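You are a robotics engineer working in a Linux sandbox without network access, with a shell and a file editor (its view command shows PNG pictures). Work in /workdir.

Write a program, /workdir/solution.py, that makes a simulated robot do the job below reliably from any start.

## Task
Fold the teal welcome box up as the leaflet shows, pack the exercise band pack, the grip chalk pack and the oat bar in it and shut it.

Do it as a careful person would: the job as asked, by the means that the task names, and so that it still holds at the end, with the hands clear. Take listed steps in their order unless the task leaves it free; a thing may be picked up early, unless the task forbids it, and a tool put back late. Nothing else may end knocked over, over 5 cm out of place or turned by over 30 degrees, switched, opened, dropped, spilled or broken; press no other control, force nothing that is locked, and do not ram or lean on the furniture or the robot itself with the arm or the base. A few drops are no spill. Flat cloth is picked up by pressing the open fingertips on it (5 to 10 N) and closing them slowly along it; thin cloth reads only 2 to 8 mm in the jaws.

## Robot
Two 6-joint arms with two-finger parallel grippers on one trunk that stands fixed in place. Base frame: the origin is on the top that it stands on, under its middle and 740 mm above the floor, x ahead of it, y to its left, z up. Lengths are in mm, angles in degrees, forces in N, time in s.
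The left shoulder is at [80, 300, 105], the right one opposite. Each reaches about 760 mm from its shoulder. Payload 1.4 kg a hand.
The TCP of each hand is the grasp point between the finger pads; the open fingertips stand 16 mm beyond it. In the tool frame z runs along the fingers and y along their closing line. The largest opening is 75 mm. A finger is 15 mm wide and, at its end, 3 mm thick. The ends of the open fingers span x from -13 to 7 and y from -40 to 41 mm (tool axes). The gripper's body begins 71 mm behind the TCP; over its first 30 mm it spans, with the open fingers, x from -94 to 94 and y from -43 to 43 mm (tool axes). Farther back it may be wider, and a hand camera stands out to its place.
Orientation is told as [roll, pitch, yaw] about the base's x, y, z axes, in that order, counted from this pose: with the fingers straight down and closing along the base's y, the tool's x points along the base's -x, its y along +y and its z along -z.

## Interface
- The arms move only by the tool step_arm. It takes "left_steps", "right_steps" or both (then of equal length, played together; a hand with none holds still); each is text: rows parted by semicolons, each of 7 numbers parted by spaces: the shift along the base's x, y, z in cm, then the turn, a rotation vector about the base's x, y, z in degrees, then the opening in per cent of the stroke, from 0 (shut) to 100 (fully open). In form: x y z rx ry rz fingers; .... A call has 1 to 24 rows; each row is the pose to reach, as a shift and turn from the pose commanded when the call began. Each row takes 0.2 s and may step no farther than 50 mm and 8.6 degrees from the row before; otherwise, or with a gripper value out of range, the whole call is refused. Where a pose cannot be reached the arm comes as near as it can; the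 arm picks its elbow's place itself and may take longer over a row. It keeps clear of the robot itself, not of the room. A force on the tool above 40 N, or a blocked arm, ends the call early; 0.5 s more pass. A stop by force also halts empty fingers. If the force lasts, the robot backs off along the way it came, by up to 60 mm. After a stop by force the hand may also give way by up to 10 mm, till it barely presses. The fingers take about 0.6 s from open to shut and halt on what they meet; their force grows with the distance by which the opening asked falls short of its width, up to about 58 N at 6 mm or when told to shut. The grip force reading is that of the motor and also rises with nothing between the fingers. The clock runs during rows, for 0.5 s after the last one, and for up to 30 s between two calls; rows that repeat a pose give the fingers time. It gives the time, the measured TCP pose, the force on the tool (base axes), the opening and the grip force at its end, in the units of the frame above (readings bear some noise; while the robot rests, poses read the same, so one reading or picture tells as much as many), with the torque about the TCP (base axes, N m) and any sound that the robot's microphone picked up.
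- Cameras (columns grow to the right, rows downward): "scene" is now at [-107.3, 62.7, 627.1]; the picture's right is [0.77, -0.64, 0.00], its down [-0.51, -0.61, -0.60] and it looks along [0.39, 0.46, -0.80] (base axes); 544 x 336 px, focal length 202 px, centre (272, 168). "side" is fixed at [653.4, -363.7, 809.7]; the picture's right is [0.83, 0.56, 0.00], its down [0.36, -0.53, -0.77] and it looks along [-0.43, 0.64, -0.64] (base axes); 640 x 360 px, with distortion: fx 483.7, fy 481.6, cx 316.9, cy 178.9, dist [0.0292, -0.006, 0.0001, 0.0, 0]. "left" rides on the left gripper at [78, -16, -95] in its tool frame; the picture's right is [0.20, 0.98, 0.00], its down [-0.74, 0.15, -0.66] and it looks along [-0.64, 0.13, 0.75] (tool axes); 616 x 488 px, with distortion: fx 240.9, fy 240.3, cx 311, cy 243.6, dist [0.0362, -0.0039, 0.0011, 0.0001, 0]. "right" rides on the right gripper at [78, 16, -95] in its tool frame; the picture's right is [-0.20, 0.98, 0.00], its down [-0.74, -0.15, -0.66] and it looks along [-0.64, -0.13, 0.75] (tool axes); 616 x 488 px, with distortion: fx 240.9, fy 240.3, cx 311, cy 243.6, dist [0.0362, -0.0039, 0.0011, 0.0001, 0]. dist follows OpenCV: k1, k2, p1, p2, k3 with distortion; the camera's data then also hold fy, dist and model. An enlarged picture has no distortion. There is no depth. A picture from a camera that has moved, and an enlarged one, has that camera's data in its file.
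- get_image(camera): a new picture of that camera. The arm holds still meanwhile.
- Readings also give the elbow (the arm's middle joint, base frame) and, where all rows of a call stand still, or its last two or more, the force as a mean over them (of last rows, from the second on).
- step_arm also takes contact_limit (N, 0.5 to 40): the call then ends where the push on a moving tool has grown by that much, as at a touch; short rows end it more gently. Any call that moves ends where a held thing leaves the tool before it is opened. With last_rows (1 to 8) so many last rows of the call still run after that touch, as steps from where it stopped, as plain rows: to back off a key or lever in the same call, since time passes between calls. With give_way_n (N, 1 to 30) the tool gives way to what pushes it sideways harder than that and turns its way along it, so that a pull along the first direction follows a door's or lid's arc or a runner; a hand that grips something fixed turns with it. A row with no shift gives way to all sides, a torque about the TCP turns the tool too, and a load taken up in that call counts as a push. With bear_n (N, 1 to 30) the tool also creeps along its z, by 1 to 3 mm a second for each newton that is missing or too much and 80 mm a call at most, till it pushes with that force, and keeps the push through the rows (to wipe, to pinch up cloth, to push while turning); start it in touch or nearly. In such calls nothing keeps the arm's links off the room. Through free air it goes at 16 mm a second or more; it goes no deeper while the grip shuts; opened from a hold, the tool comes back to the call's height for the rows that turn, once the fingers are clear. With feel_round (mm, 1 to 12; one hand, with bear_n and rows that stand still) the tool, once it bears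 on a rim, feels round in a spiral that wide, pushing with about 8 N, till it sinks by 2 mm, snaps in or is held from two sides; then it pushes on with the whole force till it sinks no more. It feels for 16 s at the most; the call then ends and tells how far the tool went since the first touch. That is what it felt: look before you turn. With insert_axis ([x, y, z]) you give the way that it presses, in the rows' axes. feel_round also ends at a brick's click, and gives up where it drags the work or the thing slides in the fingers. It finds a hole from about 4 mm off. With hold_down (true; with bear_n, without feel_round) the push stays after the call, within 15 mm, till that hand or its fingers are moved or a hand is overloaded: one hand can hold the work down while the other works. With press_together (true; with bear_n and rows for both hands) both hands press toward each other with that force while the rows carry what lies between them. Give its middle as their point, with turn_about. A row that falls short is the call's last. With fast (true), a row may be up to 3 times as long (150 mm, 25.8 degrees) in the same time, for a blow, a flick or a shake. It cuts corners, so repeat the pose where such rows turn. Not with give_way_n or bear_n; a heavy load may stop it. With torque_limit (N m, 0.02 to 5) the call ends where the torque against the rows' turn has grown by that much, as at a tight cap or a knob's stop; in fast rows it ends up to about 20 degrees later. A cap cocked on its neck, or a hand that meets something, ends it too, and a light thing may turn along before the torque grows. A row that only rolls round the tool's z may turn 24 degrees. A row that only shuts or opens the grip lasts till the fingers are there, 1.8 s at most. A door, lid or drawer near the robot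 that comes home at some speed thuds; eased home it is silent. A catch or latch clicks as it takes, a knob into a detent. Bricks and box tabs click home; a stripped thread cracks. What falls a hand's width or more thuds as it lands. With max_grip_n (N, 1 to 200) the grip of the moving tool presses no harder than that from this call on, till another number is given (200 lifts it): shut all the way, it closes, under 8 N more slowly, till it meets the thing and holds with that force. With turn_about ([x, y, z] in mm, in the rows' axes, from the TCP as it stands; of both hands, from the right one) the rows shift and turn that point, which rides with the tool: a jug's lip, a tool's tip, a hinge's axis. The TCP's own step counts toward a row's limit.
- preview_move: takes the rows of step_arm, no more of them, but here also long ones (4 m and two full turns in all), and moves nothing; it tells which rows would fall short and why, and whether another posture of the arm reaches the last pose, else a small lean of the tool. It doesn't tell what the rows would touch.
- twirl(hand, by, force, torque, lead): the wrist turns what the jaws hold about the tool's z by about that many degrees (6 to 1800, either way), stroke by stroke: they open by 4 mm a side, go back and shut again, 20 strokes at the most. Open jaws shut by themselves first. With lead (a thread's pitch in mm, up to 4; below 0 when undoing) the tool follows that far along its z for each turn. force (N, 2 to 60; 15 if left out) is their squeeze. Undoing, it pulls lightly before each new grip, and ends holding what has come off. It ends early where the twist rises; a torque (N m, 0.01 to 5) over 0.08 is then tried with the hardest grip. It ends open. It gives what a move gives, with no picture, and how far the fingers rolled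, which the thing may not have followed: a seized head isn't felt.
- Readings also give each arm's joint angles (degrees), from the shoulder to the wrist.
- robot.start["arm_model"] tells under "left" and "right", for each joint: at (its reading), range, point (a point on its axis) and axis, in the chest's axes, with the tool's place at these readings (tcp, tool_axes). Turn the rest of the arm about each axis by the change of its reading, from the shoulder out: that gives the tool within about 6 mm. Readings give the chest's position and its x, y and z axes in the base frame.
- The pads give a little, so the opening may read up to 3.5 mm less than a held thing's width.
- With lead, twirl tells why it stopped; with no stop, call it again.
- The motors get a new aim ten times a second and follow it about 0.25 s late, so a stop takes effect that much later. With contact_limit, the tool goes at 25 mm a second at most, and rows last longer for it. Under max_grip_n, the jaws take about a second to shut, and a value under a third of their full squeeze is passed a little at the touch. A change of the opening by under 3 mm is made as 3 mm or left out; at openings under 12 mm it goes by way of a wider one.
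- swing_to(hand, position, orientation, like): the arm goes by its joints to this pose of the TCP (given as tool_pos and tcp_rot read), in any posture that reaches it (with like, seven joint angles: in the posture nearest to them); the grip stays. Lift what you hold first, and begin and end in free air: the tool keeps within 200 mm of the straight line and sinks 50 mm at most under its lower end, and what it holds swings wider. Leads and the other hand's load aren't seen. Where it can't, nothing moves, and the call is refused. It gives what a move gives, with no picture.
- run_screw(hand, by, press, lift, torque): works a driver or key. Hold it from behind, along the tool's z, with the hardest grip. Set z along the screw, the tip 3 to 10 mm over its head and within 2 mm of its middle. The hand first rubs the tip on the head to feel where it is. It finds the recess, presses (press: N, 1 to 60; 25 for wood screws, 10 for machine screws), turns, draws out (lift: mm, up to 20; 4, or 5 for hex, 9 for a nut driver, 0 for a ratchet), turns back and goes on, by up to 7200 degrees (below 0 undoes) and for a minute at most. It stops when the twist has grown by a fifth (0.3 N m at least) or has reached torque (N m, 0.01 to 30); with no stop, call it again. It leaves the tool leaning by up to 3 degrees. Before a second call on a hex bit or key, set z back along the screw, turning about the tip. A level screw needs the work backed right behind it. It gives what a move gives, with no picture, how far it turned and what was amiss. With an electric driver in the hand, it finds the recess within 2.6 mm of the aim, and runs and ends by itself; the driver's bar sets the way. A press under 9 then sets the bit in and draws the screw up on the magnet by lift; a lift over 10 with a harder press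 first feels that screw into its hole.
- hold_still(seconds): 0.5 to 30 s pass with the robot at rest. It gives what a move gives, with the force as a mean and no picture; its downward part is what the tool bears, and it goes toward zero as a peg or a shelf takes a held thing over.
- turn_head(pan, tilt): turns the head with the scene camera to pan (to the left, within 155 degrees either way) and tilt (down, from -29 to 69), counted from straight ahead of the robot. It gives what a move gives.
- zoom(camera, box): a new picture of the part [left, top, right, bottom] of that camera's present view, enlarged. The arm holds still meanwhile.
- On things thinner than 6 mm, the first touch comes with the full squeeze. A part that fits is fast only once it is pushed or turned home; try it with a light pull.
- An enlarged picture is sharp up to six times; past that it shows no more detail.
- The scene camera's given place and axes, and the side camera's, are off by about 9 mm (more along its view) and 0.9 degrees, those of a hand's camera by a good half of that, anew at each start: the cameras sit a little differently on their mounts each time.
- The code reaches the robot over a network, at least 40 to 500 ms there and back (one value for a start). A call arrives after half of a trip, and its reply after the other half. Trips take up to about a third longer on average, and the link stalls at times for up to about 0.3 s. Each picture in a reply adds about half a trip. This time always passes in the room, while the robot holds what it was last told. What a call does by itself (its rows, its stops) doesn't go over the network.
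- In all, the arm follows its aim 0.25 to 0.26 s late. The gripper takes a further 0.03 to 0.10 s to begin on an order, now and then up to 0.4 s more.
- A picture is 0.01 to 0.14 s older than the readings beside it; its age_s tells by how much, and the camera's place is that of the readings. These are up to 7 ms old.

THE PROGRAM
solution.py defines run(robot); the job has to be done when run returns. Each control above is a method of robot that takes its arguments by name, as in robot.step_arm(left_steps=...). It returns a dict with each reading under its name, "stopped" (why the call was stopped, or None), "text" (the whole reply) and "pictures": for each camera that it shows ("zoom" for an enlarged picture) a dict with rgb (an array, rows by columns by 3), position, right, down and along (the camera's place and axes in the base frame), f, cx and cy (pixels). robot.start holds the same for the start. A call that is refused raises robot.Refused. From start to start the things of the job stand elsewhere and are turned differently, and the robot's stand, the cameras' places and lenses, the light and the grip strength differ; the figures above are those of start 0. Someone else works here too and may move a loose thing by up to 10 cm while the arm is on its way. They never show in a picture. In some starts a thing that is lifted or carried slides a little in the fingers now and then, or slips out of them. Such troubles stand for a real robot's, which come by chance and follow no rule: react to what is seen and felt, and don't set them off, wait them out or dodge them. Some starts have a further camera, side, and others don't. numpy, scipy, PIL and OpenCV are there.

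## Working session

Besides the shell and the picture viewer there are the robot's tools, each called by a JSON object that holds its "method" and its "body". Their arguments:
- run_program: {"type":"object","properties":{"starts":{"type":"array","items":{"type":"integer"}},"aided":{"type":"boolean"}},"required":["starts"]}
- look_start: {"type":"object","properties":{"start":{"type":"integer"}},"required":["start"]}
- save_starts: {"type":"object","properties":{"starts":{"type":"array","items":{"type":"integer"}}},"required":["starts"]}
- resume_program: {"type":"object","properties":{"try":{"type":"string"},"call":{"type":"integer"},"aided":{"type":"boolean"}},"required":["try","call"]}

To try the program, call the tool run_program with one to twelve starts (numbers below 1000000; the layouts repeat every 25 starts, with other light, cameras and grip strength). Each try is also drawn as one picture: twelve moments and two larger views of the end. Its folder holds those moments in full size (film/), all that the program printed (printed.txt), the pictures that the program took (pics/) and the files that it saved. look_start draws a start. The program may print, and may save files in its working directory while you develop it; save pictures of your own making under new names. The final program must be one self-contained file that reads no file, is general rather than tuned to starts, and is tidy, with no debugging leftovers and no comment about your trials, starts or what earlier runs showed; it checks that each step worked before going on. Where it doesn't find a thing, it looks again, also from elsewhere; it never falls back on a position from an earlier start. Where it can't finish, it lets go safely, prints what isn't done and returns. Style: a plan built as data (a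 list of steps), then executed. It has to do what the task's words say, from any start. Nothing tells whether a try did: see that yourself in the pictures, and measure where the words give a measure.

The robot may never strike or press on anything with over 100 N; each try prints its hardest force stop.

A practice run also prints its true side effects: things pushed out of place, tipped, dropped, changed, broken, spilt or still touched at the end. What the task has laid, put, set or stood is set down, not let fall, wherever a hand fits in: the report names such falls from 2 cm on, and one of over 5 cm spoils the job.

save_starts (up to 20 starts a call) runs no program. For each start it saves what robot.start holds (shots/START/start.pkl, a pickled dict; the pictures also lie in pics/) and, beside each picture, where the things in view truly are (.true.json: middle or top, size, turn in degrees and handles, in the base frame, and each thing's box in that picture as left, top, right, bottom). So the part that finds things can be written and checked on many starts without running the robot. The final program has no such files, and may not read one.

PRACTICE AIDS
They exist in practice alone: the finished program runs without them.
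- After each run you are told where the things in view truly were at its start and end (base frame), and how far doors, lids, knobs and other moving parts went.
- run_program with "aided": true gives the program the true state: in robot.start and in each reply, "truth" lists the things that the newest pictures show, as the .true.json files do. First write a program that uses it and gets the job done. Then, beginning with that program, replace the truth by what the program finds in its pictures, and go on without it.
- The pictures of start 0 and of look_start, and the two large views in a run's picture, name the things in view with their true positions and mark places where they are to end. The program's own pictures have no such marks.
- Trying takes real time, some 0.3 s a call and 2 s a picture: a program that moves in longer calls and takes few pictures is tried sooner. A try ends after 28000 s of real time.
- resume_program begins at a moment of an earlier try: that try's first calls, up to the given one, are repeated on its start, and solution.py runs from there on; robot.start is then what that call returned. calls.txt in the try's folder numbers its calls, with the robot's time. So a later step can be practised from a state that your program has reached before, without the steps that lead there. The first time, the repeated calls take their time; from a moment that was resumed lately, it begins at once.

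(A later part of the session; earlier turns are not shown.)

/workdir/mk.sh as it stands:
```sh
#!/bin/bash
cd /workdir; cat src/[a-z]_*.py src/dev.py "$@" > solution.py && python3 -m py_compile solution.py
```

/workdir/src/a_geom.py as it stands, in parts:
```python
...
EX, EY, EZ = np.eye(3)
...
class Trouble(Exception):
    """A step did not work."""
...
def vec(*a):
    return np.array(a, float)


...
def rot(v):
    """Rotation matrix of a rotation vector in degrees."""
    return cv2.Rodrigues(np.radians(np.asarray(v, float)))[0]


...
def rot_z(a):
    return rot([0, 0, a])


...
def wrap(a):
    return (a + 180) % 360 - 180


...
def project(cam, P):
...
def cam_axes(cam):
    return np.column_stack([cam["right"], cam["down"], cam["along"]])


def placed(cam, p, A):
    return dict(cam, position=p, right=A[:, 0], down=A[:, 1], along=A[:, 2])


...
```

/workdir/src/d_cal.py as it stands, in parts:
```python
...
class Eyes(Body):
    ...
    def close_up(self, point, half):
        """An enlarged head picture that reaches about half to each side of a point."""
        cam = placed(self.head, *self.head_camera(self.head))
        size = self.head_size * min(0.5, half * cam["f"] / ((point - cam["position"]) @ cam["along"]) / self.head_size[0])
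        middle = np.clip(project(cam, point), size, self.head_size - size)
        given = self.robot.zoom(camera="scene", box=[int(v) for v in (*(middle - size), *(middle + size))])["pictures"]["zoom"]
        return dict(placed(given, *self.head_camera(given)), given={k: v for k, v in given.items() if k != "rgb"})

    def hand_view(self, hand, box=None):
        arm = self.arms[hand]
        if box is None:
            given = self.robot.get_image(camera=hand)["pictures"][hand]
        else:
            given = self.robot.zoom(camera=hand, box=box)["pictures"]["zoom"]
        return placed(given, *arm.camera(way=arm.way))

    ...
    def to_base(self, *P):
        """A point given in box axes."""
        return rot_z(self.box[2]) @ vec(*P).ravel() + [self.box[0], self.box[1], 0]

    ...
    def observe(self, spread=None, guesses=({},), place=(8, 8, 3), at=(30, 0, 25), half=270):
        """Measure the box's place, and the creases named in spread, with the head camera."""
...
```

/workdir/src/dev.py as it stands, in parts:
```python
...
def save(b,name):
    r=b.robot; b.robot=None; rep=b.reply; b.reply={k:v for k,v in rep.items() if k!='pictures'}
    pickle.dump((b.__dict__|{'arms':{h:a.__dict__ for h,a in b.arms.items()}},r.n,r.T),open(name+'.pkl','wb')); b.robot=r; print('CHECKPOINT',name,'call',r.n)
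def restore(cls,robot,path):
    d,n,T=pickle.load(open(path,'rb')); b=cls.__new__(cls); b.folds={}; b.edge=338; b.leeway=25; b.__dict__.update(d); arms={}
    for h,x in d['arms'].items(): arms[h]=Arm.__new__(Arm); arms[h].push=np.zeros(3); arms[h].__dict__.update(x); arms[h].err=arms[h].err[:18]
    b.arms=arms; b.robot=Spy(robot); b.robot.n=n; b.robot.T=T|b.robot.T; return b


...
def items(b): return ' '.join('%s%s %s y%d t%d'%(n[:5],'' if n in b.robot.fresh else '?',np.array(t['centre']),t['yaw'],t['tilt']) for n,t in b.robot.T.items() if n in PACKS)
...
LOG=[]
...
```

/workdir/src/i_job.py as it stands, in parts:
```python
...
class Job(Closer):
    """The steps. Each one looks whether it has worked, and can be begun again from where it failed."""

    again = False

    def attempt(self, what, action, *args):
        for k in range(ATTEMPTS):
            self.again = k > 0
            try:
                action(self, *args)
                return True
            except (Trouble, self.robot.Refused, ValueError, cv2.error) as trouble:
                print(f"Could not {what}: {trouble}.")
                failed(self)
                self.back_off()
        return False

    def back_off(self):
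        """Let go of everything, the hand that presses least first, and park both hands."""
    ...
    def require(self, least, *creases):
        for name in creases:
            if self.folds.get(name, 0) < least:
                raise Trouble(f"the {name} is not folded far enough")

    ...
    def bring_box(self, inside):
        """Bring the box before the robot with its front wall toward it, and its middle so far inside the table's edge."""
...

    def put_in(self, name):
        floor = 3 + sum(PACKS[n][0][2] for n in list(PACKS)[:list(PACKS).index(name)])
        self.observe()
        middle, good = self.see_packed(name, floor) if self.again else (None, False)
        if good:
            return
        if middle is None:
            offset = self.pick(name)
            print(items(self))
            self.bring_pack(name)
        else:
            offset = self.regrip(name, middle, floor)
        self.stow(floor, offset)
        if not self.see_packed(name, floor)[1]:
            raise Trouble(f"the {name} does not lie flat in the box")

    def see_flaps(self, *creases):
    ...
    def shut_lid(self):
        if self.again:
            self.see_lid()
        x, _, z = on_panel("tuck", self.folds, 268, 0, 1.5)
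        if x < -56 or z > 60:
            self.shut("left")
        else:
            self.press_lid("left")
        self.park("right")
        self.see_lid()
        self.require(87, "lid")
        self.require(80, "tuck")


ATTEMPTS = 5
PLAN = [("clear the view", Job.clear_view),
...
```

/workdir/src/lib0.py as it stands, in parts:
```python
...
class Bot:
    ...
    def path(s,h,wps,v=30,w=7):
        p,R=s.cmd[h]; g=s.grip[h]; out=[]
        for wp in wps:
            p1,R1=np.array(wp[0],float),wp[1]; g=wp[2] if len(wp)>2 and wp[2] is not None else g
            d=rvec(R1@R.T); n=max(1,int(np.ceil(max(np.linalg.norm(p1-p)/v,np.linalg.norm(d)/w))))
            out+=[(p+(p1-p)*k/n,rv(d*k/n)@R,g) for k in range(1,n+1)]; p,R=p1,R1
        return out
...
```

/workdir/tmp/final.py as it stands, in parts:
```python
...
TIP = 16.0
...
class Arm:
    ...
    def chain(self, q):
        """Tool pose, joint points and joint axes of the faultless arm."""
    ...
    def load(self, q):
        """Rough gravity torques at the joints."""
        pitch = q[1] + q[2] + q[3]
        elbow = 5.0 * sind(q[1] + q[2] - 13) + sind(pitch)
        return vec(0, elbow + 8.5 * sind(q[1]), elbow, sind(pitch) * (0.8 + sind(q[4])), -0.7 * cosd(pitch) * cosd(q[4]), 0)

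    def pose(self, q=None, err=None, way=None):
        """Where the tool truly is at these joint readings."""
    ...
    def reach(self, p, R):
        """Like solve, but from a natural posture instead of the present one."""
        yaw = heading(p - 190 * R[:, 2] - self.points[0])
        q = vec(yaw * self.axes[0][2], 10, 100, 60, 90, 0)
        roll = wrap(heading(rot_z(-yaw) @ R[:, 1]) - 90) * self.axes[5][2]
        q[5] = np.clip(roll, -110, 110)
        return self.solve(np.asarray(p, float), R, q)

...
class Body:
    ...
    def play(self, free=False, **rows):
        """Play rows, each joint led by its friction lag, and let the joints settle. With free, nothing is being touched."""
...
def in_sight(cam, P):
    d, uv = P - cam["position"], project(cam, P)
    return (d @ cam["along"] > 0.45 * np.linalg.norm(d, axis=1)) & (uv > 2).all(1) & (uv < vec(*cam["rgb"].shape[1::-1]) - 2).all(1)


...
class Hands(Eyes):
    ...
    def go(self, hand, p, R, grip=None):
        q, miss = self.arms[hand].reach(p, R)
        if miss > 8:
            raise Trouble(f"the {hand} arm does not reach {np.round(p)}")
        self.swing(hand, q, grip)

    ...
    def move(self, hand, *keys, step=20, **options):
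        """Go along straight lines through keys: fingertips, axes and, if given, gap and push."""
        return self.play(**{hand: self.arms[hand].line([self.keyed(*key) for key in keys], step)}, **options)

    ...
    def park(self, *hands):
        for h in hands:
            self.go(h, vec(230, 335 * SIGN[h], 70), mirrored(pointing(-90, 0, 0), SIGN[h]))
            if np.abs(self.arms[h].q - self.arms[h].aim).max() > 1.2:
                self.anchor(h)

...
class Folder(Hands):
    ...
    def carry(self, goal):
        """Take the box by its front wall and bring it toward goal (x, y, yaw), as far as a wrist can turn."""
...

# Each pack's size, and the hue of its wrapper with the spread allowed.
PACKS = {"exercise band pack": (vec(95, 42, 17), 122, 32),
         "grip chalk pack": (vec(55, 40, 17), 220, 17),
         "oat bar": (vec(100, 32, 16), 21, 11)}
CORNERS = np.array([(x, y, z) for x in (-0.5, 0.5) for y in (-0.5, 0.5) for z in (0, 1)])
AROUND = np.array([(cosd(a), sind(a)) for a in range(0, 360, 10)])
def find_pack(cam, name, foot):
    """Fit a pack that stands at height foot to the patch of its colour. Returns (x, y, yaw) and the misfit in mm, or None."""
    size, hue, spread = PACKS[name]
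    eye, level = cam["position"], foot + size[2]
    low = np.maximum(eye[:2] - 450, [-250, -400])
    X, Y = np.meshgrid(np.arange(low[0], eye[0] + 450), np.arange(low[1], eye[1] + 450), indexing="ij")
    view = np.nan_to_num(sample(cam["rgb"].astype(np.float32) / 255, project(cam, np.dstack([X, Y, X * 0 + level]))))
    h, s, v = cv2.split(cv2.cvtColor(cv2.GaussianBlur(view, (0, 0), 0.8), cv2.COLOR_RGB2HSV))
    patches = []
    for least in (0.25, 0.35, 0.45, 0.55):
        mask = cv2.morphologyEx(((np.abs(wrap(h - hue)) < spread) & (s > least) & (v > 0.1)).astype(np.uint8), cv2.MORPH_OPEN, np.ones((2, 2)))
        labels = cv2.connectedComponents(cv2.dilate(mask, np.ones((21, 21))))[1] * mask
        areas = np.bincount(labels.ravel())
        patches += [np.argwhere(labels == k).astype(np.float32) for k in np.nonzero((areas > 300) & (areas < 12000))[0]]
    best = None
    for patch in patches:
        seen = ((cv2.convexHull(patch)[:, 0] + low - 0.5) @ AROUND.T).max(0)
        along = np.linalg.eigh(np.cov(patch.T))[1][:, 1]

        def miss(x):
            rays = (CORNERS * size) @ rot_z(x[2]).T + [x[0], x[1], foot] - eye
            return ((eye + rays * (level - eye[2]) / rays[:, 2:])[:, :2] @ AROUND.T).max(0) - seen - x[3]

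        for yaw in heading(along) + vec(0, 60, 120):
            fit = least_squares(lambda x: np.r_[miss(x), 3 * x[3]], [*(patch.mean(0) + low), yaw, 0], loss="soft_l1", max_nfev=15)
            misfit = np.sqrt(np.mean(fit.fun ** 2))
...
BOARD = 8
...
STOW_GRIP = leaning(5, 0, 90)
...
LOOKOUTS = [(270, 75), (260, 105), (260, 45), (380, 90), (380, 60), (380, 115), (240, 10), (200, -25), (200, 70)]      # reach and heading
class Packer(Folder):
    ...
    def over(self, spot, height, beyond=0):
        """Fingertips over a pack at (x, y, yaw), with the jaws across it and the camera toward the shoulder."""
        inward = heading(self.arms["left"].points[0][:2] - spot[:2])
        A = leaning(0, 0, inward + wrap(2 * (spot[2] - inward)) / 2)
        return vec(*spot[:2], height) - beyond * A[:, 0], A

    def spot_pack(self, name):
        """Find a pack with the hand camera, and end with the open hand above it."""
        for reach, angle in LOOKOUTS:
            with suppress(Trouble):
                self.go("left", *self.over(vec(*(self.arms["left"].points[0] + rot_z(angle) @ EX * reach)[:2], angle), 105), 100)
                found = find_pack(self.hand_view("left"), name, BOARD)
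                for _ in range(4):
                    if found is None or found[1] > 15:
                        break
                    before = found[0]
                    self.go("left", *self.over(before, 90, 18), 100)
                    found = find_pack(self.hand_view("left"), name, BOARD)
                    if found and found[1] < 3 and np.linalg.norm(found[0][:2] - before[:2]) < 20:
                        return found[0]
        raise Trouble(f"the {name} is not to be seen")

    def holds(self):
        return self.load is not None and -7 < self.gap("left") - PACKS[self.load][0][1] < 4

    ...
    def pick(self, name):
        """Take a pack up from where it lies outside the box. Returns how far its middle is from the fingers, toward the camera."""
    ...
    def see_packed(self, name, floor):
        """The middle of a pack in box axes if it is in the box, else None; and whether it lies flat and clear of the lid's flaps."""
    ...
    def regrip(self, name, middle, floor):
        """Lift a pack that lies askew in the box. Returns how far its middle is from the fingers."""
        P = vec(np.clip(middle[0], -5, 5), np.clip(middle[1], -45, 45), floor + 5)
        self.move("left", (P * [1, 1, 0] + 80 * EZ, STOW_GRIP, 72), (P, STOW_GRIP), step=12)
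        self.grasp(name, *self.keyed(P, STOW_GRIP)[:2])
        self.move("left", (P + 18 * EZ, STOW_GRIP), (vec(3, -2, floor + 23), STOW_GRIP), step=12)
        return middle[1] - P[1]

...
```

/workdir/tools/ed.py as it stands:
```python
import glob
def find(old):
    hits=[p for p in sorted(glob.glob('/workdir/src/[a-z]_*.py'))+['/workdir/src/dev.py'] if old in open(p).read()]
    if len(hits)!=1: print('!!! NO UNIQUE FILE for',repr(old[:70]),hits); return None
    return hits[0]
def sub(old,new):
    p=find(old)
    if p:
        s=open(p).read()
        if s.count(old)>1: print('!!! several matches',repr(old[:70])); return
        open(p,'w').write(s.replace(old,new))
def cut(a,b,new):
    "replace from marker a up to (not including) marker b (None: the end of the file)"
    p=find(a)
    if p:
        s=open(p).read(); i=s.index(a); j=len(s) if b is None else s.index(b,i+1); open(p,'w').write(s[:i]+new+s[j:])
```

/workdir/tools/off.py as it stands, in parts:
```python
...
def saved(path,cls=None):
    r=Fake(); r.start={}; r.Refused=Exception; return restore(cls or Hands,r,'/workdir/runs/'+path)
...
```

View /workdir/tmp/m.png

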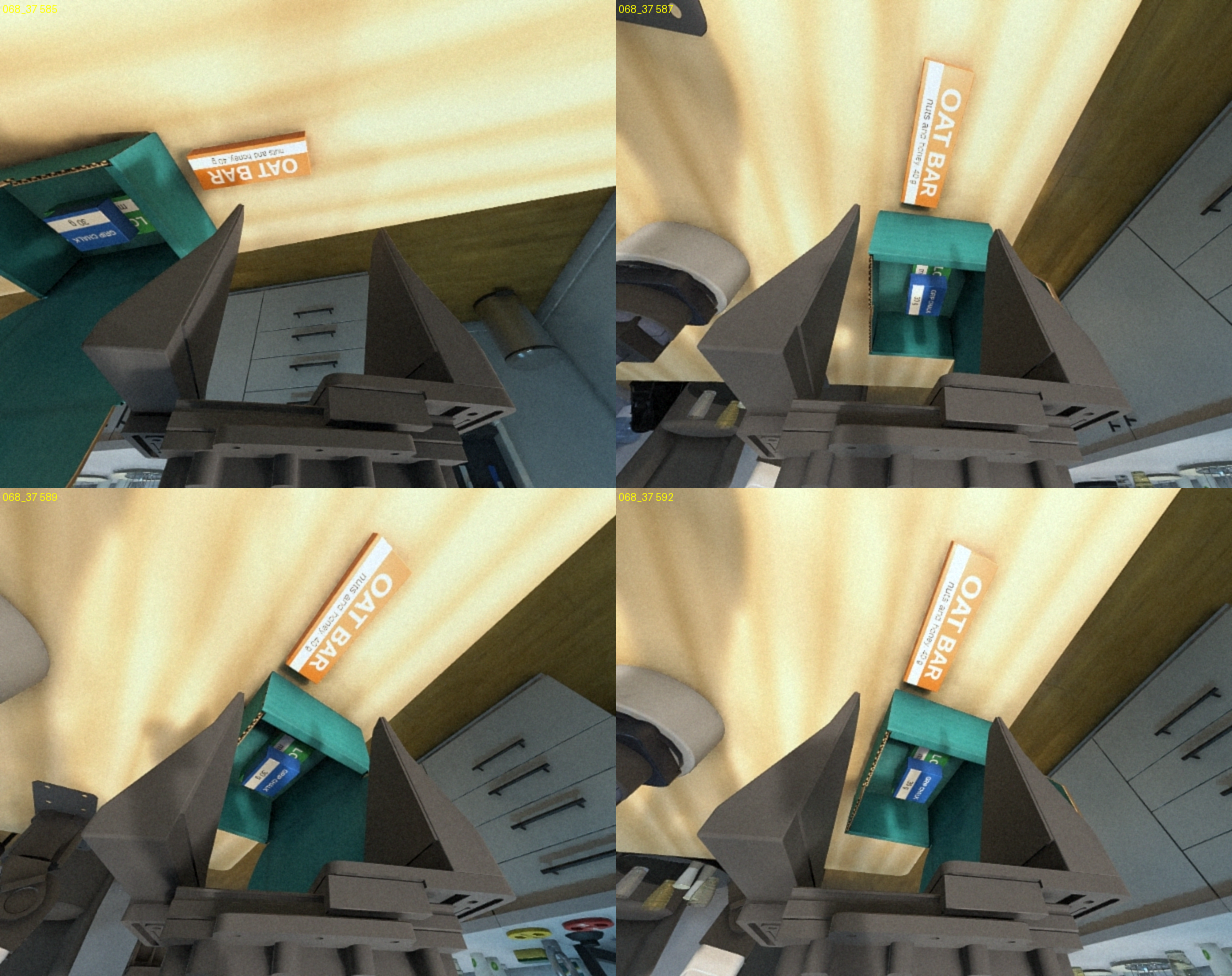

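```bash
cd /workdir && cat > tmp/a2.py <<'E'
from off import *
im=np.array(Image.open('runs/068_start37/pics/587_left.png').convert('RGB')).astype(np.float32)/255
hsv=cv2.cvtColor(cv2.GaussianBlur(im,(0,0),0.8),cv2.COLOR_RGB2HSV)
for n,(u,v) in dict(top1=(350,72),top2=(345,140),top3=(318,198),top4=(330,70),side=(306,65),side2=(290,170),tab1=(380,100),tab2=(270,100),tab3=(335,200),tab4=(280,200),tab5=(200,150),floor=(520,100),shadow=(300,212)).items(): print(n,(im[v,u]*255).astype(int),np.round(hsv[v,u]*[1,100,100]))
E
./py tmp/a2.py; grep -h "^  pack \|^  touch" runs/06[78]_start*/printed.txt | sed -E 's/np.float64|array//g' | awk '{print $1,$2,$NF}' | tr -d '()' | awk '{k=($1=="touch")?"touch":$2; v=$3+0; n[k]++; if(v>m[k])m[k]=v; if(v>2)b[k]++} END{for(k in n)print k,n[k],b[k],m[k]}'; cat runs/068_start37/pics/587_left.json | head -c 600
```

```text
top1 [235 199 144] [36. 39. 92.]
top2 [226 201 150] [41. 34. 88.]
top3 [229 143  60] [29. 74. 90.]
top4 [233 214 170] [43. 27. 91.]
side [213 167 119] [32. 45. 81.]
side2 [202 142  78] [31. 59. 79.]
tab1 [231 237 202] [69. 15. 93.]
tab2 [229 212 156] [45. 32. 90.]
tab3 [208 186 139] [41. 33. 81.]
tab4 [183 161 117] [40. 36. 71.]
tab5 [220 193 136] [41. 39. 88.]
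floor [72 67 34] [49. 53. 29.]
shadow [123 109  77] [43. 35. 46.]
oat 39 16 14.9394
exercise 26  1.07619
grip 23  1.02902
touch 67 3 5.48552
{"position": [222.5, 228.9, 197.9], "right": [0.9875, 0.1539, -0.0359], "down": [0.1381, -0.7304, 0.6689], "along": [0.0767, -0.6655, -0.7424], "f": 240.9, "cx": 311.0, "cy": 243.6, "fy": 240.3, "dist": [0.0362, -0.0039, 0.0011, 0.0001, 0], "model": "radial", "age_s": 0.042}
```

```bash
cd /workdir && cat >> tools/off.py <<'E'
def handpic(b,png,hand='left'):
    c=json.load(open(png[:-4]+'.json')); c={k:(np.array(v) if isinstance(v,list) else v) for k,v in c.items()}; c['rgb']=np.array(Image.open(png).convert('RGB'))
    a=b.arms[hand]; A=cam_axes(c); u,_,vt=np.linalg.svd(A@a.mount[1].T); R=u@vt; p=c['position']-R@a.mount[0]
    q,m=a.reach(p+R[:,2]*TIP,R); t0,R0=a.chain(q)[:2]; t1,R1=a.pose(q)
    R=R1@R0.T@R; p=p+t1-t0
    return placed(c,p+R@(a.mount[0]+a.err[:3]),R@rot(a.err[3:6])@a.mount[1])
E
cat > tmp/a3.py <<'E'
from off import *
import os,time,re
# collect the hand pictures of the oat bar steps
out=[]
for d in sorted(glob.glob('runs/06[78]_start*')):
    if not os.path.exists(d+'/s10.pkl'): continue
    b=saved(d[5:]+'/s10.pkl',Job); T=b.robot.T['oat bar']
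    pics=sorted(glob.glob(d+'/pics/*_left.png')); keep=[]
    for f in pics:
        j=json.load(open(f[:-4]+'.json'))
        if j['position'][1]>330 and j['position'][2]<260 and int(os.path.basename(f)[:3])>380: keep.append(f)
    if d.endswith('068_start37'): keep=keep[:9]; extra=[f'{d}/pics/{n}_left.png' for n in (585,587,589,592)]
    else: extra=[]
    for f in keep:
        cam=handpic(b,f)
        if in_sight(cam,np.array([T['centre']]))[0] and project(cam,T['centre'])[1]<215: out.append((f,cam,T['centre'],8))
    out+=[(f,handpic(b,f),[234,161,8],0) for f in extra]
pickle.dump(out,open('tmp/oat.pkl','wb')); print(len(out))
E
./py tmp/a3.py
cat > tmp/a4.py <<'E'
from off import *
import time
data=pickle.load(open('tmp/oat.pkl','rb')); t=time.time(); res=[]
for f,cam,c,foot in data:
    r=find_pack(cam,'oat bar',8)
    res.append((f[5:8]+'_'+f[14:16]+':'+f[-12:-9],)+((99,99) if r is None else (r[1],np.linalg.norm(r[0][:2]-c[:2]))))
m=np.array([r[1] for r in res]); print('%.2fs'%((time.time()-t)/len(data)),np.percentile(m,[50,75,90]),(m>3).sum())
print(' '.join('%s %.1f/%.0f'%r for r in res if r[1]>2.5 or r[2]>15))
E
./py tmp/a4.py
```

```text
137
0.18s [1.1 3.7 7.1] 35
067_13:433 5.0/22 067_18:440 6.3/15 067_19:422 5.0/9 067_20:438 6.2/18 067_20:479 2.5/2 067_22:449 7.9/18 067_23:430 6.6/18 067_25:440 7.8/18 068_26:418 10.1/25 068_26:422 6.0/16 068_26:445 9.2/21 068_26:470 9.5/22 068_27:441 5.2/8 068_28:424 5.0/9 068_29:443 2.7/4 068_29:445 7.4/15 068_29:469 2.8/4 068_29:475 4.1/9 068_29:489 2.9/4 068_29:517 3.7/8 068_30:487 6.0/18 068_31:447 1.9/19 068_31:475 1.9/16 068_31:477 1.1/17 068_31:482 1.5/18 068_31:504 2.2/16 068_32:443 9.2/21 068_32:447 7.0/17 068_32:474 7.2/19 068_32:482 2.5/7 068_32:504 8.9/22 068_33:428 7.5/20 068_33:474 7.2/18 068_34:436 5.1/12 068_35:429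 6.2/11 068_36:434 7.3/10 068_37:419 4.2/9 068_37:421 8.9/24 068_37:444 4.3/9 068_37:446 4.8/11 068_37:450 4.0/6 068_37:470 3.7/8 068_37:587 12.9/22 068_37:589 5.0/8 068_37:592 5.1/7
```

```bash
cd /workdir && cat > tmp/e3.py <<'E'
from ed import *
cut('''    patches = []
    for least in''','''        along = np.linalg.eigh''','''    patches = {}
    for least, wide in product((0.25, 0.35, 0.45, 0.55), (0.7, 1, 1.25, 1.5, 1.7)):
        mask = (np.abs(wrap(h - hue)) < spread * wide) & (s > least) & (v > 0.1)
        mask = cv2.morphologyEx(mask.astype(np.uint8), cv2.MORPH_OPEN, np.ones((2, 2)))
        labels = cv2.connectedComponents(cv2.dilate(mask, np.ones((21, 21))))[1] * mask
        areas = np.bincount(labels.ravel())
        for k in np.nonzero((areas > 300) & (areas < 12000))[0]:
            patch = np.argwhere(labels == k).astype(np.float32)
            patches[tuple(((cv2.convexHull(patch)[:, 0] + low - 0.5) @ AROUND.T).max(0))] = patch
    best = None
    for seen, patch in patches.items():
''')
E
./py tmp/e3.py; ./py tmp/a4.py
```

```text
0.53s [1.  2.4 6.1] 26
067_13:433 5.0/22 067_18:440 6.3/15 067_19:422 5.0/9 067_20:438 5.9/36 067_22:449 7.9/18 067_23:430 5.1/225 067_25:440 6.5/248 068_26:418 9.9/322 068_26:422 5.9/298 068_26:445 9.0/320 068_26:470 9.5/22 068_27:441 5.2/8 068_28:424 2.3/427 068_29:443 2.7/4 068_29:445 6.3/135 068_29:469 2.8/4 068_29:489 2.9/4 068_29:517 3.7/8 068_30:487 6.0/18 068_31:447 1.9/19 068_31:475 1.9/16 068_31:477 1.1/17 068_31:482 1.5/18 068_31:504 2.2/16 068_32:443 5.9/150 068_32:447 7.0/17 068_32:474 6.2/150 068_32:482 2.5/7 068_32:504 5.4/175 068_33:428 7.5/20 068_33:474 7.2/18 068_34:436 5.1/12 068_35:429 6.2/12 068_36:434 6.3/441 068_37:421 6.3/31 068_37:592 3.9/5
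```

```bash
cd /workdir && cat > tmp/a5.py <<'E'
from off import *
data=pickle.load(open('tmp/oat.pkl','rb')); ims=[]
for f,cam,c,foot in data:
    if any(k in f for k in ('068_start28/pics/424','068_start32/pics/474','067_start23/pics/430','068_start29/pics/517')):
        r=find_pack(cam,'oat bar',8); im=cam['rgb'].copy()
        for u in project(cam,(CORNERS*PACKS['oat bar'][0])@rot_z(r[0][2]).T+[*r[0][:2],8]): cv2.circle(im,tuple(u.astype(int).tolist()),3,(255,0,255),-1)
        ims.append(cv2.resize(im[:330],None,fx=.75,fy=.75)); print(f,r)
Image.fromarray(np.vstack([np.hstack(ims[:2]),np.hstack(ims[2:])])).save('tmp/m.png')
E
./py tmp/a5.py
```

```text
runs/067_start23/pics/430_left.png (array([ 50.1, 721.2, 113.3]), np.float64(5.1418356383793755))
runs/068_start28/pics/424_left.png (array([-230.9,  512.7,  267.7]), np.float64(2.2889232182609995))
runs/068_start29/pics/517_left.png (array([217.7, 580.9, 106.2]), np.float64(3.7041707680305933))
runs/068_start32/pics/474_left.png (array([122. , 601.4, 265.2]), np.float64(6.1505699794263835))
```

View /workdir/tmp/m.png

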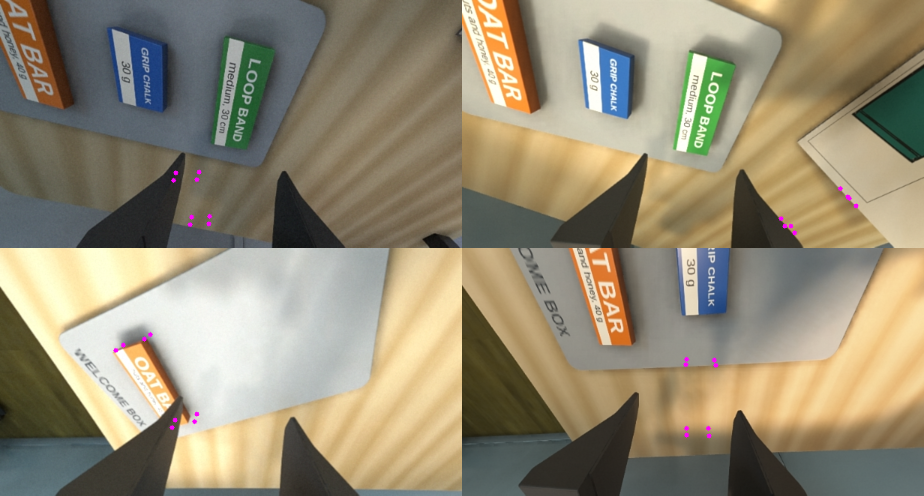

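```bash
cd /workdir && cat > tmp/e4.py <<'E'
from ed import *
sub('''    patches = {}
''','''    patches, pure = {}, (np.abs(wrap(h - hue)) < spread) & (s > 0.5)
''')
sub('''        areas = np.bincount(labels.ravel())
        for k in np.nonzero((areas > 300) & (areas < 12000))[0]:
''','''        areas, cores = np.bincount(labels.ravel()), np.bincount(labels.ravel(), pure.ravel())
        for k in np.nonzero((areas > 300) & (areas < 12000) & (cores > 0.2 * areas))[0]:
''')
E
./py tmp/e4.py; ./py tmp/a4.py; cat > tmp/a6.py <<'E'
from off import *
import os
for name,ck in (('exercise band pack',8),('grip chalk pack',9)):
    ms=[]
    for d in sorted(glob.glob('runs/06[78]_start*')):
        if not os.path.exists(d+'/s%d.pkl'%ck): continue
        b=saved(d[5:]+'/s%d.pkl'%ck,Job)
        pics=[f for f in sorted(glob.glob(d+'/pics/*_left.png')) if int(os.path.basename(f)[:3])>380 and json.load(open(f[:-4]+'.json'))['position'][1]>330][:2]
        cam=handpic(b,pics[1] if ck==8 else pics[0]); r=find_pack(cam,name,8)
        uv=project(cam,[*r[0][:2],25]).astype(int); hsv=cv2.cvtColor(cam['rgb'][uv[1]-25:uv[1]+25,uv[0]-25:uv[0]+25].astype(np.float32)/255,cv2.COLOR_RGB2HSV).reshape(-1,3)
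        k=np.abs(wrap(hsv[:,0]-PACKS[name][1]))<PACKS[name][2]; k&=hsv[:,1]>0.25
        ms.append('%.1f/%.2f'%(r[1],np.median(hsv[k,1])))
    print(name,' '.join(ms))
E
./py tmp/a6.py
```

```text
0.67s [1.  2.4 6.4] 27
067_13:433 5.0/22 067_18:440 6.3/15 067_19:422 5.0/9 067_20:438 5.9/36 067_22:449 7.9/18 067_23:430 6.6/18 067_25:440 7.8/18 068_26:418 10.1/25 068_26:422 6.0/16 068_26:445 9.2/21 068_26:470 9.5/22 068_27:441 5.2/8 068_28:424 4.9/9 068_29:443 2.7/4 068_29:445 7.4/15 068_29:469 2.8/4 068_29:489 2.9/4 068_29:517 3.7/8 068_30:487 6.0/18 068_31:447 1.9/19 068_31:475 1.9/16 068_31:477 1.1/17 068_31:482 1.5/18 068_31:504 2.2/16 068_32:443 9.0/22 068_32:447 7.0/17 068_32:474 7.2/19 068_32:482 2.5/7 068_32:504 8.6/22 068_33:428 7.5/20 068_33:474 7.2/18 068_34:436 5.1/12 068_35:429 6.2/12 068_36:434 6.4/22 068_37:421 6.3/31 068_37:592 3.9/5
exercise band pack 0.8/0.61 0.5/0.61 0.7/0.56 0.6/0.58 0.7/0.56 0.5/0.60 0.6/0.58 0.8/0.53 1.0/0.60 0.6/0.61 0.4/0.59 0.4/0.61 0.9/0.61 0.9/0.56 0.5/0.57 0.8/0.55 0.6/0.60 0.6/0.61 1.0/0.56 1.1/0.59 0.6/0.59 0.8/0.57 0.8/0.58 0.6/0.54
grip chalk pack 0.7/0.69 0.7/0.72 0.7/0.72 0.8/0.66 0.8/0.62 0.7/0.68 0.7/0.73 0.4/0.76 4.7/0.53 0.8/0.67 1.0/0.66 0.9/0.67 0.7/0.67 0.6/0.79 4.8/0.56 0.8/0.73 0.5/0.72 0.6/0.66 1.1/0.67 0.6/0.68
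```

```bash
cd /workdir && cat > tmp/e5.py <<'E'
from ed import *
sub('''# Each pack's size, and the hue of its wrapper with the spread allowed.
PACKS = {"exercise band pack": (vec(95, 42, 17), 122, 32),
         "grip chalk pack": (vec(55, 40, 17), 220, 17),
         "oat bar": (vec(100, 32, 16), 21, 11)}''','''# Each pack's size, the hue of its wrapper with the usual spread, and a saturation that only the wrapper has.
PACKS = {"exercise band pack": (vec(95, 42, 17), 122, 32, 0.35),
         "grip chalk pack": (vec(55, 40, 17), 220, 17, 0.4),
         "oat bar": (vec(100, 32, 16), 21, 11, 0.5)}''')
sub('''    size, hue, spread = PACKS[name]
''','''    size, hue, spread, strong = PACKS[name]
''')
sub('''< spread) & (s > 0.5)''','''< spread) & (s > strong)''')
cut('''        for reach, angle in LOOKOUTS:''','''        raise Trouble(f"the {name} is not to be seen")''','''        def find(p, A):
            self.go("left", p, A, 100)
            cam = self.hand_view("left")
            return min((find_pack(cam, name, foot) or (None, 99) for foot in (BOARD, 0)), key=lambda found: found[1])

        for reach, angle in LOOKOUTS:
            with suppress(Trouble):
                spot, misfit = find(*self.over(vec(*(self.arms["left"].points[0] + rot_z(angle) @ EX * reach)[:2], angle), 105))
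                for allowed in (3, 3, 5, 8):
                    if misfit > 15:
                        break
                    before = spot
                    spot, misfit = find(*self.over(before, 90, 18))
                    print('  pack',name,spot,round(misfit,1))
                    if misfit < allowed and np.linalg.norm(spot[:2] - before[:2]) < 20:
                        return spot
''')
sub('''    again = False

''','''    again = 0      # how often the present step has failed

''')
sub('''        for k in range(ATTEMPTS):
            self.again = k > 0
''','''        for k in range(ATTEMPTS):
            self.again = k
''')
sub('''        middle, good = self.see_packed(name, floor) if self.again else (None, False)
        if good:
            return
''','''        middle = self.see_packed(name, floor)[0] if self.again else None
''')
sub('''        if not self.see_packed(name, floor)[1]:
            raise Trouble(f"the {name} does not lie flat in the box")
''','''        middle, flat = self.see_packed(name, floor)
        if middle is None or not flat and self.again < 3:
            raise Trouble(f"the {name} does not lie flat in the box")
''')
sub('''        self.require(87, "lid")
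''','''        self.require(83, "lid")
''')
E
./py tmp/e5.py; grep CHECKPOINT runs/068_start37/printed.txt | sed -n '9,11p' | tr '\n' ' '
cat > exp/drop.py <<'E'
DROPS={'exercise band pack':[(-15,140,80),(-14,110,80),(-13,88,80),(-13,65,80)],
       'grip chalk pack':[(-14,115,80),(-13,90,80),(-13,72,80),(-12,45,80)],
       'oat bar':[(-15,145,80),(-14,115,80),(-13,90,80),(-13,65,80),(-12,35,80)]}
def item(b,name):
    b.close_up(b.to_base(0,60,30),220); t=b.robot.T[name]; c=rot_z(-b.box[2])@(np.array(t['centre'])-[*b.robot.T['box']['centre'][:2],0])
    return '%s%s y%d t%d'%('' if name in b.robot.fresh else '?',c,t['yaw'],t['tilt'])
def run(robot):
    b=restore(Job,robot,'/workdir/runs/068_start37/s8.pkl'); out=[]
    for name,drops in DROPS.items():
        floor = 3 + sum(PACKS[n][0][2] for n in list(PACKS)[:list(PACKS).index(name)])
        b.attempt(name,Job.put_in,name)
        for P in drops:
            print('STEP 99 drop',name,P)
            middle=b.see_packed(name,floor)[0]
            if middle is None: out.append('lost'); break
            b.regrip(name,middle,floor); b.move('left',(vec(0,-4,80),STOW_GRIP),(vec(*P),STOW_GRIP))
            if not b.holds(): out.append('not held'); b.back_off(); break
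            a=b.arms['left']; b.play(left=[(a.aim,90,a.push)]*2,max_grip_n=200); b.load=None; b.back_off()
            line='%s %s fell %s'%(name[:4],P[1],item(b,name)); n=len(LOG); first=[True]
            def again(job,name):
                if first: first.pop(); raise Trouble('dropped')
                Job.put_in(job,name)
            ok=b.attempt(name,again,name)
            out.append(line+' -> %s %s %s'%(ok,item(b,name),[l[-28:] for l in LOG[n+1:]])); print(out[-1])
            if not ok: break
    print(' '*3000); print('\n'.join(out))
E
./mk.sh exp/drop.py
```

```text
CHECKPOINT s8 call 370 CHECKPOINT s9 call 393 CHECKPOINT s10 call 418 
```

{"method": "resume_program", "body": {"try": "068_start37", "call": 370, "aided": true}}

```text
start 37: the program ran to its end; ended at 1525 s after 299 calls; force stops 0; side effects: wb band was dropped, not set down; exercise band pack was let fall 7 cm into its place; picture: runs/069_start37/film.png
truly, at the start (base frame, mm): teal welcome box middle [199.0, 216.0, 2.0], turned 103.0 degrees; exercise band pack middle [18.0, 498.0, 17.0], turned 106.0 degrees; teal welcome box inside top [195.0, 215.0, 3.0], turned 103.0 degrees; grip chalk pack middle [105.0, 517.0, 17.0], turned 103.0 degrees; oat bar middle [188.0, 536.0, 16.0], turned 99.0 degrees; teal welcome box front wall middle [280.0, 235.0, 2.0], turned to 0.0 degrees (shut 90.0, open 0.0); teal welcome box right front ear middle [253.0, 341.0, 2.0], turned to -0.0 degrees (shut 90.0, open 0.0); teal welcome box left front ear middle [304.0, 129.0, 2.0], turned to -0.0 degrees (shut 90.0, open 0.0); teal welcome box right outer wall middle [172.0, 330.0, 2.0], turned to -0.0 degrees (shut 90.0, open 0.0); teal welcome box right wall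 top middle [164.0, 362.0, 2.0], turned to 0.0 degrees (shut 90.0, open 0.0); teal welcome box left outer wall middle [227.0, 102.0, 2.0], turned to -0.0 degrees (shut 90.0, open 0.0); teal welcome box right inner wall middle [157.0, 393.0, 2.0], turned to 0.0 degrees (shut 90.0, open 0.0); teal welcome box left wall top middle [234.0, 70.0, 2.0], turned to 0.0 degrees (shut 90.0, open 0.0); teal welcome box back wall middle [118.0, 197.0, 2.0], turned to -0.0 degrees (shut 90.0, open 0.0); teal welcome box left inner wall middle [242.0, 39.0, 2.0], turned to 0.0 degrees (shut 90.0, open 0.0); teal welcome box right back ear middle [95.0, 302.0, 2.0], turned to 0.0 degrees (shut 90.0, open 0.0)
truly, at the end (base frame, mm): teal welcome box middle [253.0, -16.0, 2.0], turned -85.0 degrees; exercise band pack middle [234.0, 142.0, 9.0], turned -90.0 degrees; teal welcome box inside top [257.0, -15.0, 3.0], turned -85.0 degrees; grip chalk pack middle [256.0, -16.0, 12.0], turned -84.0 degrees; oat bar middle [257.0, -16.0, 28.0], turned -85.0 degrees; welcome box board middle [110.0, 518.0, 4.0], turned 103.0 degrees; teal welcome box right wall top middle [260.0, -101.0, 60.0], turned to 89.3 degrees (shut 90.0, open 0.0); teal welcome box right front ear middle [230.0, -103.0, 29.0], turned to 89.5 degrees (shut 90.0, open 0.0); teal welcome box right outer wall middle [260.0, -104.0, 31.0], turned to 89.5 degrees (shut 90.0, open 0.0); teal welcome box right lid wing middle [317.0, -109.0, 113.0], turned to -0.7 degrees (shut 90.0, open 0.0); teal welcome box right inner wall middle [260.0, -97.0, 31.0], turned to 90.0 degrees (shut 90.0, open 0.0); teal welcome box right back ear middle [290.0, -98.0, 29.0], turned to 89.5 degrees (shut 90.0, open 0.0); teal welcome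 box left lid wing middle [301.0, 87.0, 113.0], turned to 0.2 degrees (shut 90.0, open 0.0); teal welcome box left wall top middle [246.0, 69.0, 60.0], turned to 86.6 degrees (shut 90.0, open 0.0); teal welcome box left outer wall middle [246.0, 73.0, 31.0], turned to 89.5 degrees (shut 90.0, open 0.0); teal welcome box left back ear middle [276.0, 72.0, 29.0], turned to 89.5 degrees (shut 90.0, open 0.0)
truly, parts that move: teal welcome box front wall turns from 90 (shut) to 0 (open) degrees: 0 at the start, 0 to 140 on the way, 89.6 at the end; teal welcome box right front ear turns from 90 (shut) to 0 (open) degrees: -0 at the start, -7.4 to 158 on the way, 89.5 at the end; teal welcome box left front ear turns from 90 (shut) to 0 (open) degrees: -0 at the start, -7.4 to 154.8 on the way, 89.5 at the end; teal welcome box right outer wall turns from 90 (shut) to 0 (open) degrees: -0 at the start, -0.1 to 90.5 on the way, 89.5 at the end; teal welcome box right wall top turns from 90 (shut) to 0 (open) degrees: 0 at the start, 0 to 98.3 on the way, 89.3 at the end; teal welcome box left outer wall turns from 90 (shut) to 0 (open) degrees: -0 at the start, -0.6 to 90.6 on the way, 89.5 at the end; teal welcome box right inner wall turns from 90 (shut) to 0 (open) degrees: 0 at the start, 0 to 105.5 on the way, 90 at the end; teal welcome box left wall top turns from 90 (shut) to 0 (open) degrees: 0 at the start, -0.1 to 91.9 on the way, 86.6 at the end
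                                                                                                                                                                                                                                                                                                                                                                                                                                                                                                                                                                                                                                                                                                                                                                                                                                                                                                                                                                                                                                                                                                                                                                                                                                                                                                                                                                                                                                                                                                                                                                                                                                                                                                                                                                                                                                                                                                                                                                                                                                                                                                                                                                                                                                                                                                                                                                 
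exer 140 fell [-18.  139.9   9. ] y-90 t0 -> False [ -8.8 158.    9. ] y-90 t0 ['band pack is not in the jaws', 'band pack is not in the jaws', 'band pack is not in the jaws', 'band pack is not in the jaws']
not held
not held
```

```bash
cd /workdir; grep -n "drop\|pack \|touch\|shut\|STOP\|Could\|tight\|packed\|TEXT" runs/069_start37/printed.txt | sed -E 's/np.float64|array//g; s/ (grip|oat b)[ ?]*\[[^]]*\] y-?[0-9]+ t[0-9]+//g' | cut -c1-170 | head -48
```

```text
2:  pack exercise band pack [ 14.6 500.7 286.2] 0.4
3:  touch [ 14.6 500.7   7.3] [ 14.4 500.5   7.3] 0.0 (([ 15.5, 498.7, 106.4]), (0.9519670746918042))
4:  shut 41.8 4.6
10:  packed exercise band pack [ 7.  -6.3  0. ] (([255.4,  -3.8,  91.2]), (0.6205278597029239)) exerc [256.  -4.  12.] y-89 t0
11:STEP 99 drop exercise band pack (-15, 140, 80)
12:  packed exercise band pack [ 7.3 -7.7  0. ] (([255.7,  -5.2, 269.5]), (0.9129809020556188)) exerc [256.  -4.  12.] y-89 t0
13:  shut 42.6 6.1
14:Could not exercise band pack: dropped.
18:  packed exercise band pack [-24.5 111.3   0. ] (([227.7, 113.9,  24.1]), (10.514276105007932)) exerc [234. 142.   9.] y-90 t0
19:  pack exercise band pack [233.5 142.2  89.2] 0.6
20:  touch [233.2 121.3  17.7] [233.1 130.7  17.7] 20.9 (([230.2, 146.6,  89.2]), (2.228639398631184))
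21:Could not exercise band pack: the exercise band pack is not in the jaws.
25:  packed exercise band pack [-18.2 117.9   0. ] (([ 233.8,  114.2, -154.8]), (13.232215917250663)) exerc [234. 142.   9.] y-90 t0
26:  pack exercise band pack [233.3 141.2  89.7] 0.5
27:  touch [233.2 120.3  15.9] [233.5 129.4  15.9] 20.9 (([230.7, 146.7, 269.3]), (2.359624513736915))
28:  shut 0.0 3.4
29:Could not exercise band pack: the exercise band pack is not in the jaws.
33:  packed exercise band pack [-16.4 120.3   0. ] (([233.7, 108.9,  17.5]), (14.133312427942835)) exerc [234. 142.   9.] y-90 t0
34:  pack exercise band pack [233.3 142.8  89.2] 0.9
35:  touch [233.  121.9  12.4] [232.2 125.3  12.4] 20.9 (([231. , 146.7,  89.5]), (2.2117423938463507))
36:  shut 0.0 0.3
37:Could not exercise band pack: the exercise band pack is not in the jaws.
41:  packed exercise band pack [-11.7 120.5   0. ] (([ 234.3,  106.1, -157.5]), (14.46784481829031)) exerc [234. 142.   9.] y-90 t0
42:  pack exercise band pack [232.9 142.8 269.4] 0.8
43:  touch [232.7 121.9  12.4] [234.1 125.   12.4] 20.9 (([231. , 147.5,  89.5]), (2.364994868438928))
44:  shut 0.0 19.6
45:Could not exercise band pack: the exercise band pack is not in the jaws.
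48:exer 140 fell [-18.  139.9   9. ] y-90 t0 -> False [ -8.8 158.    9. ] y-90 t0 ['band pack is not in the jaws', 'band pack is not in the jaws', 'band pack is not in th
50:  pack grip chalk pack [102.  521.1 102.1] 0.5
51:  touch [102.  521.1   6.8] [100.  517.9   6.8] 0.0 (([103.3, 518.5, 102.3]), (0.9533386163978584))
52:  shut 39.8 6.8
53:STOP call 561 stopped in row 5 (left hand): the held thing left the tool; the commanded pose is now the 
54:Could not grip chalk pack: the grip chalk pack is not in the jaws.
58:  pack grip chalk pack [101.3 529.5 101.7] 0.5
59:  touch [101.3 529.5   6.8] [ 98.4 526.7   6.8] 0.0 (([102.4, 526.8, 102.2]), (0.8493738559358902))
60:  shut 39.8 7.3
66:  packed grip chalk pack [-1.8 11.4  0. ] (([251. ,  -3.4,  94.5]), (1.533905282751099)) exerc [234. 142.   9.] y-90 t0
67:STEP 99 drop grip chalk pack (-14, 115, 80)
68:  packed grip chalk pack [-2.2 12.   0. ] (([250.6,  -2.9,  94.6]), (1.5147088189560254)) exerc [234. 142.   9.] y-90 t0
69:  shut 0.0 0.0
71:  pack oat bar [185.6 539.1  99.1] 0.5
72:  touch [185.6 539.1   6.1] [185.  536.2   6.1] 0.0 (([187.1, 537. ,  98.8]), (0.5634561190422827))
73:  shut 31.8 4.7
75:STOP call 617 stopped in row 23 (left hand): the held thing left the tool; the commanded pose is now the
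76:Could not oat bar: the oat bar does not get to the box.
80:  pack oat bar [248.  308.4 163.5] 1.2
81:  touch [248.  308.4  -0.9] [245.6 310.1  -0.9] 0.0 (([247.4, 315.1, 173.4]), (3.6473350875144495))
82:  shut 31.8 6.5
```

```bash
cd /workdir && cat > tmp/e6.py <<'E'
from ed import *
sub('''        if middle is None:
            offset = self.pick(name)
''','''        if middle is None:
            if self.again:
                self.make_room()
            offset = self.pick(name)
''')
sub('''    def put_in(self, name):
''','''    def make_room(self):
        """Slide the box away from where a lost pack may lie against it."""
        if self.box[1] > -55:
            self.park("left")
            self.carry(vec(self.edge - 90, -80, 0))
            self.observe(place=(15, 15, 6))

    def put_in(self, name):
''')
sub('''not flat and self.again < 3:''','''not flat and self.again < 4:''')
sub('''ATTEMPTS = 5''','''ATTEMPTS = 8''')
E
./py tmp/e6.py
python3 - <<'E'
s=open('/workdir/exp/drop.py').read()
s=s.replace("            middle=b.see_packed(name,floor)[0]\n","            b.park('left'); b.bring_box(90); middle=b.see_packed(name,floor)[0]\n")
s=s.replace("if not b.holds(): out.append('not held'); b.back_off(); break","if not b.holds(): out.append('slipped')")
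s=s.replace("            if not ok: break\n","            if not ok: break\n        if not ok: break\n")
s=s.replace("l[-28:]","l[-16:]")
open('/workdir/exp/drop.py','w').write(s)
E
./mk.sh exp/drop.py
```

```text
(no output)
```

{"method": "resume_program", "body": {"try": "068_start37", "call": 370, "aided": true}}

```text
start 37: the program ran to its end; ended at 3213 s after 1082 calls; force stops 0; side effects: exercise band pack was let fall 4 cm into its place; grip chalk pack was let fall 5 cm into its place; picture: runs/070_start37/film.png
truly, at the start (base frame, mm): teal welcome box middle [199.0, 216.0, 2.0], turned 103.0 degrees; exercise band pack middle [18.0, 498.0, 17.0], turned 106.0 degrees; teal welcome box inside top [195.0, 215.0, 3.0], turned 103.0 degrees; grip chalk pack middle [105.0, 517.0, 17.0], turned 103.0 degrees; oat bar middle [188.0, 536.0, 16.0], turned 99.0 degrees; teal welcome box front wall middle [280.0, 235.0, 2.0], turned to 0.0 degrees (shut 90.0, open 0.0); teal welcome box right front ear middle [253.0, 341.0, 2.0], turned to -0.0 degrees (shut 90.0, open 0.0); teal welcome box left front ear middle [304.0, 129.0, 2.0], turned to -0.0 degrees (shut 90.0, open 0.0); teal welcome box right outer wall middle [172.0, 330.0, 2.0], turned to -0.0 degrees (shut 90.0, open 0.0); teal welcome box right wall top middle [164.0, 362.0, 2.0], turned to 0.0 degrees (shut 90.0, open 0.0); teal welcome box left outer wall middle [227.0, 102.0, 2.0], turned to -0.0 degrees (shut 90.0, open 0.0); teal welcome box right inner wall middle [157.0, 393.0, 2.0], turned to 0.0 degrees (shut 90.0, open 0.0); teal welcome box left wall top middle [234.0, 70.0, 2.0], turned to 0.0 degrees (shut 90.0, open 0.0); teal welcome box back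 wall middle [118.0, 197.0, 2.0], turned to -0.0 degrees (shut 90.0, open 0.0); teal welcome box left inner wall middle [242.0, 39.0, 2.0], turned to 0.0 degrees (shut 90.0, open 0.0); teal welcome box right back ear middle [95.0, 302.0, 2.0], turned to 0.0 degrees (shut 90.0, open 0.0)
truly, at the end (base frame, mm): teal welcome box middle [238.0, -4.0, 2.0], turned -91.0 degrees; exercise band pack middle [270.0, 10.0, 12.0], turned 89.0 degrees; teal welcome box inside top [242.0, -4.0, 3.0], turned -91.0 degrees; grip chalk pack middle [218.0, 64.0, 23.0], turned -3.0 degrees; oat bar middle [236.0, 0.0, 20.0], turned -91.0 degrees; teal welcome box left wall top middle [240.0, 81.0, 60.0], turned to 87.0 degrees (shut 90.0, open 0.0); teal welcome box left inner wall middle [240.0, 78.0, 31.0], turned to 92.2 degrees (shut 90.0, open 0.0); teal welcome box left front ear middle [209.0, 82.0, 30.0], turned to 89.5 degrees (shut 90.0, open 0.0); teal welcome box lid middle [293.0, -5.0, 112.0], turned to -0.3 degrees (shut 90.0, open 0.0); teal welcome box left outer wall middle [240.0, 85.0, 31.0], turned to 89.5 degrees (shut 90.0, open 0.0); teal welcome box front wall middle [184.0, -3.0, 30.0], turned to 89.1 degrees (shut 90.0, open 0.0); teal welcome box left lid wing middle [295.0, 93.0, 113.0], turned to 0.2 degrees (shut 90.0, open 0.0); teal welcome box back wall middle [292.0, -5.0, 31.0], turned to 89.7 degrees (shut 90.0, open 0.0); teal welcome box tuck flap middle [294.0, -5.0, 190.0], turned to -0.3 degrees (shut 90.0, open 0.0); teal welcome box right wall top middle [237.0, -89.0, 60.0], turned to 88.8 degrees (shut 90.0, open 0.0); teal welcome box right inner wall middle [237.0, -85.0, 31.0], turned to 90.5 degrees (shut 90.0, open 0.0)
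truly, parts that move: teal welcome box front wall turns from 90 (shut) to 0 (open) degrees: 0 at the start, 0 to 90.2 on the way, 89.1 at the end; teal welcome box right front ear turns from 90 (shut) to 0 (open) degrees: -0 at the start, -0 to 89.5 on the way, 89.5 at the end; teal welcome box left front ear turns from 90 (shut) to 0 (open) degrees: -0 at the start, -0 to 89.5 on the way, 89.5 at the end; teal welcome box right outer wall turns from 90 (shut) to 0 (open) degrees: -0 at the start, -0 to 89.5 on the way, 89.5 at the end; teal welcome box right wall top turns from 90 (shut) to 0 (open) degrees: 0 at the start, 0 to 89.3 on the way, 88.8 at the end; teal welcome box left outer wall turns from 90 (shut) to 0 (open) degrees: -0 at the start, -0 to 89.5 on the way, 89.5 at the end; teal welcome box right inner wall turns from 90 (shut) to 0 (open) degrees: 0 at the start, 0 to 90.5 on the way, 90.5 at the end; teal welcome box left wall top turns from 90 (shut) to 0 (open) degrees: 0 at the start, 0 to 89.1 on the way, 87 at the end
                                                                                                                                                                                                                                                                                                                                                                                                                                                                                                                                                                                                                                                                                                                                                                                                                                                                                                                                                                                                                                                                                                                                                                                 
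exer 140 fell [-13.1 142.9   9. ] y-91 t0 -> True [ 5.  6. 12.] y-90 t0 []
slipped
exer 110 fell [ 7.  1. 12.] y-90 t0 -> True [ 2. -1. 12.] y-91 t0 []
exer 88 fell [-12.6 180.9   9. ] y89 t180 -> True [ 4.  -2.9 12. ] y89 t180 []
exer 65 fell [-10.3  60.   46. ] y89 t127 -> True [ 7.9 20.  12. ] y87 t180 []
grip 115 fell [-15.7 115.6  26. ] y-92 t47 -> True [-0.  3. 29.] y-91 t0 []
slipped
grip 90 fell [ 2. -4. 29.] y-90 t0 -> True [ 2. -2. 29.] y-91 t0 []
grip 72 fell [-25.7  53.7  46. ] y-27 t81 -> True [-22.8  67.7  23. ] y-14 t90 [' flat in the box', ' flat in the box', ' flat in the box']
slipped
grip 45 fell [-21.4  66.9  23. ] y-3 t90 -> True [-21.1  67.7  23. ] y-3 t90 [' flat in the box', ' flat in the box', ' flat in the box']
slipped
oat  145 fell [-2.1  4.  20. ] y-91 t42 -> True [-2.1  4.  20. ] y-91 t42 [' flat in the box']
slipped
oat  115 fell [-2.1  4.  20. ] y-91 t42 -> True [-2.1  4.  20. ] y-91 t42 [' flat in the box', ' flat in the box', ' flat in the box']
slipped
oat  90 fell [-2.1  4.  20. ] y-91 t42 -> True [-2.1  4.  20. ] y-91 t42 []
slipped
oat  65 fell [-2.1  4.  20. ] y-91 t42 -> True [-2.1  4.  20. ] y-91 t42 [' flat in the box', ' flat in the box', ' flat in the box']
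slipped
oat  35 fell [-2.1  4.  20. ] y-91 t42 -> True [-2.1  4.  20. ] y-91 t42 [' flat in the box', ' flat in the box', ' flat in the box']
```

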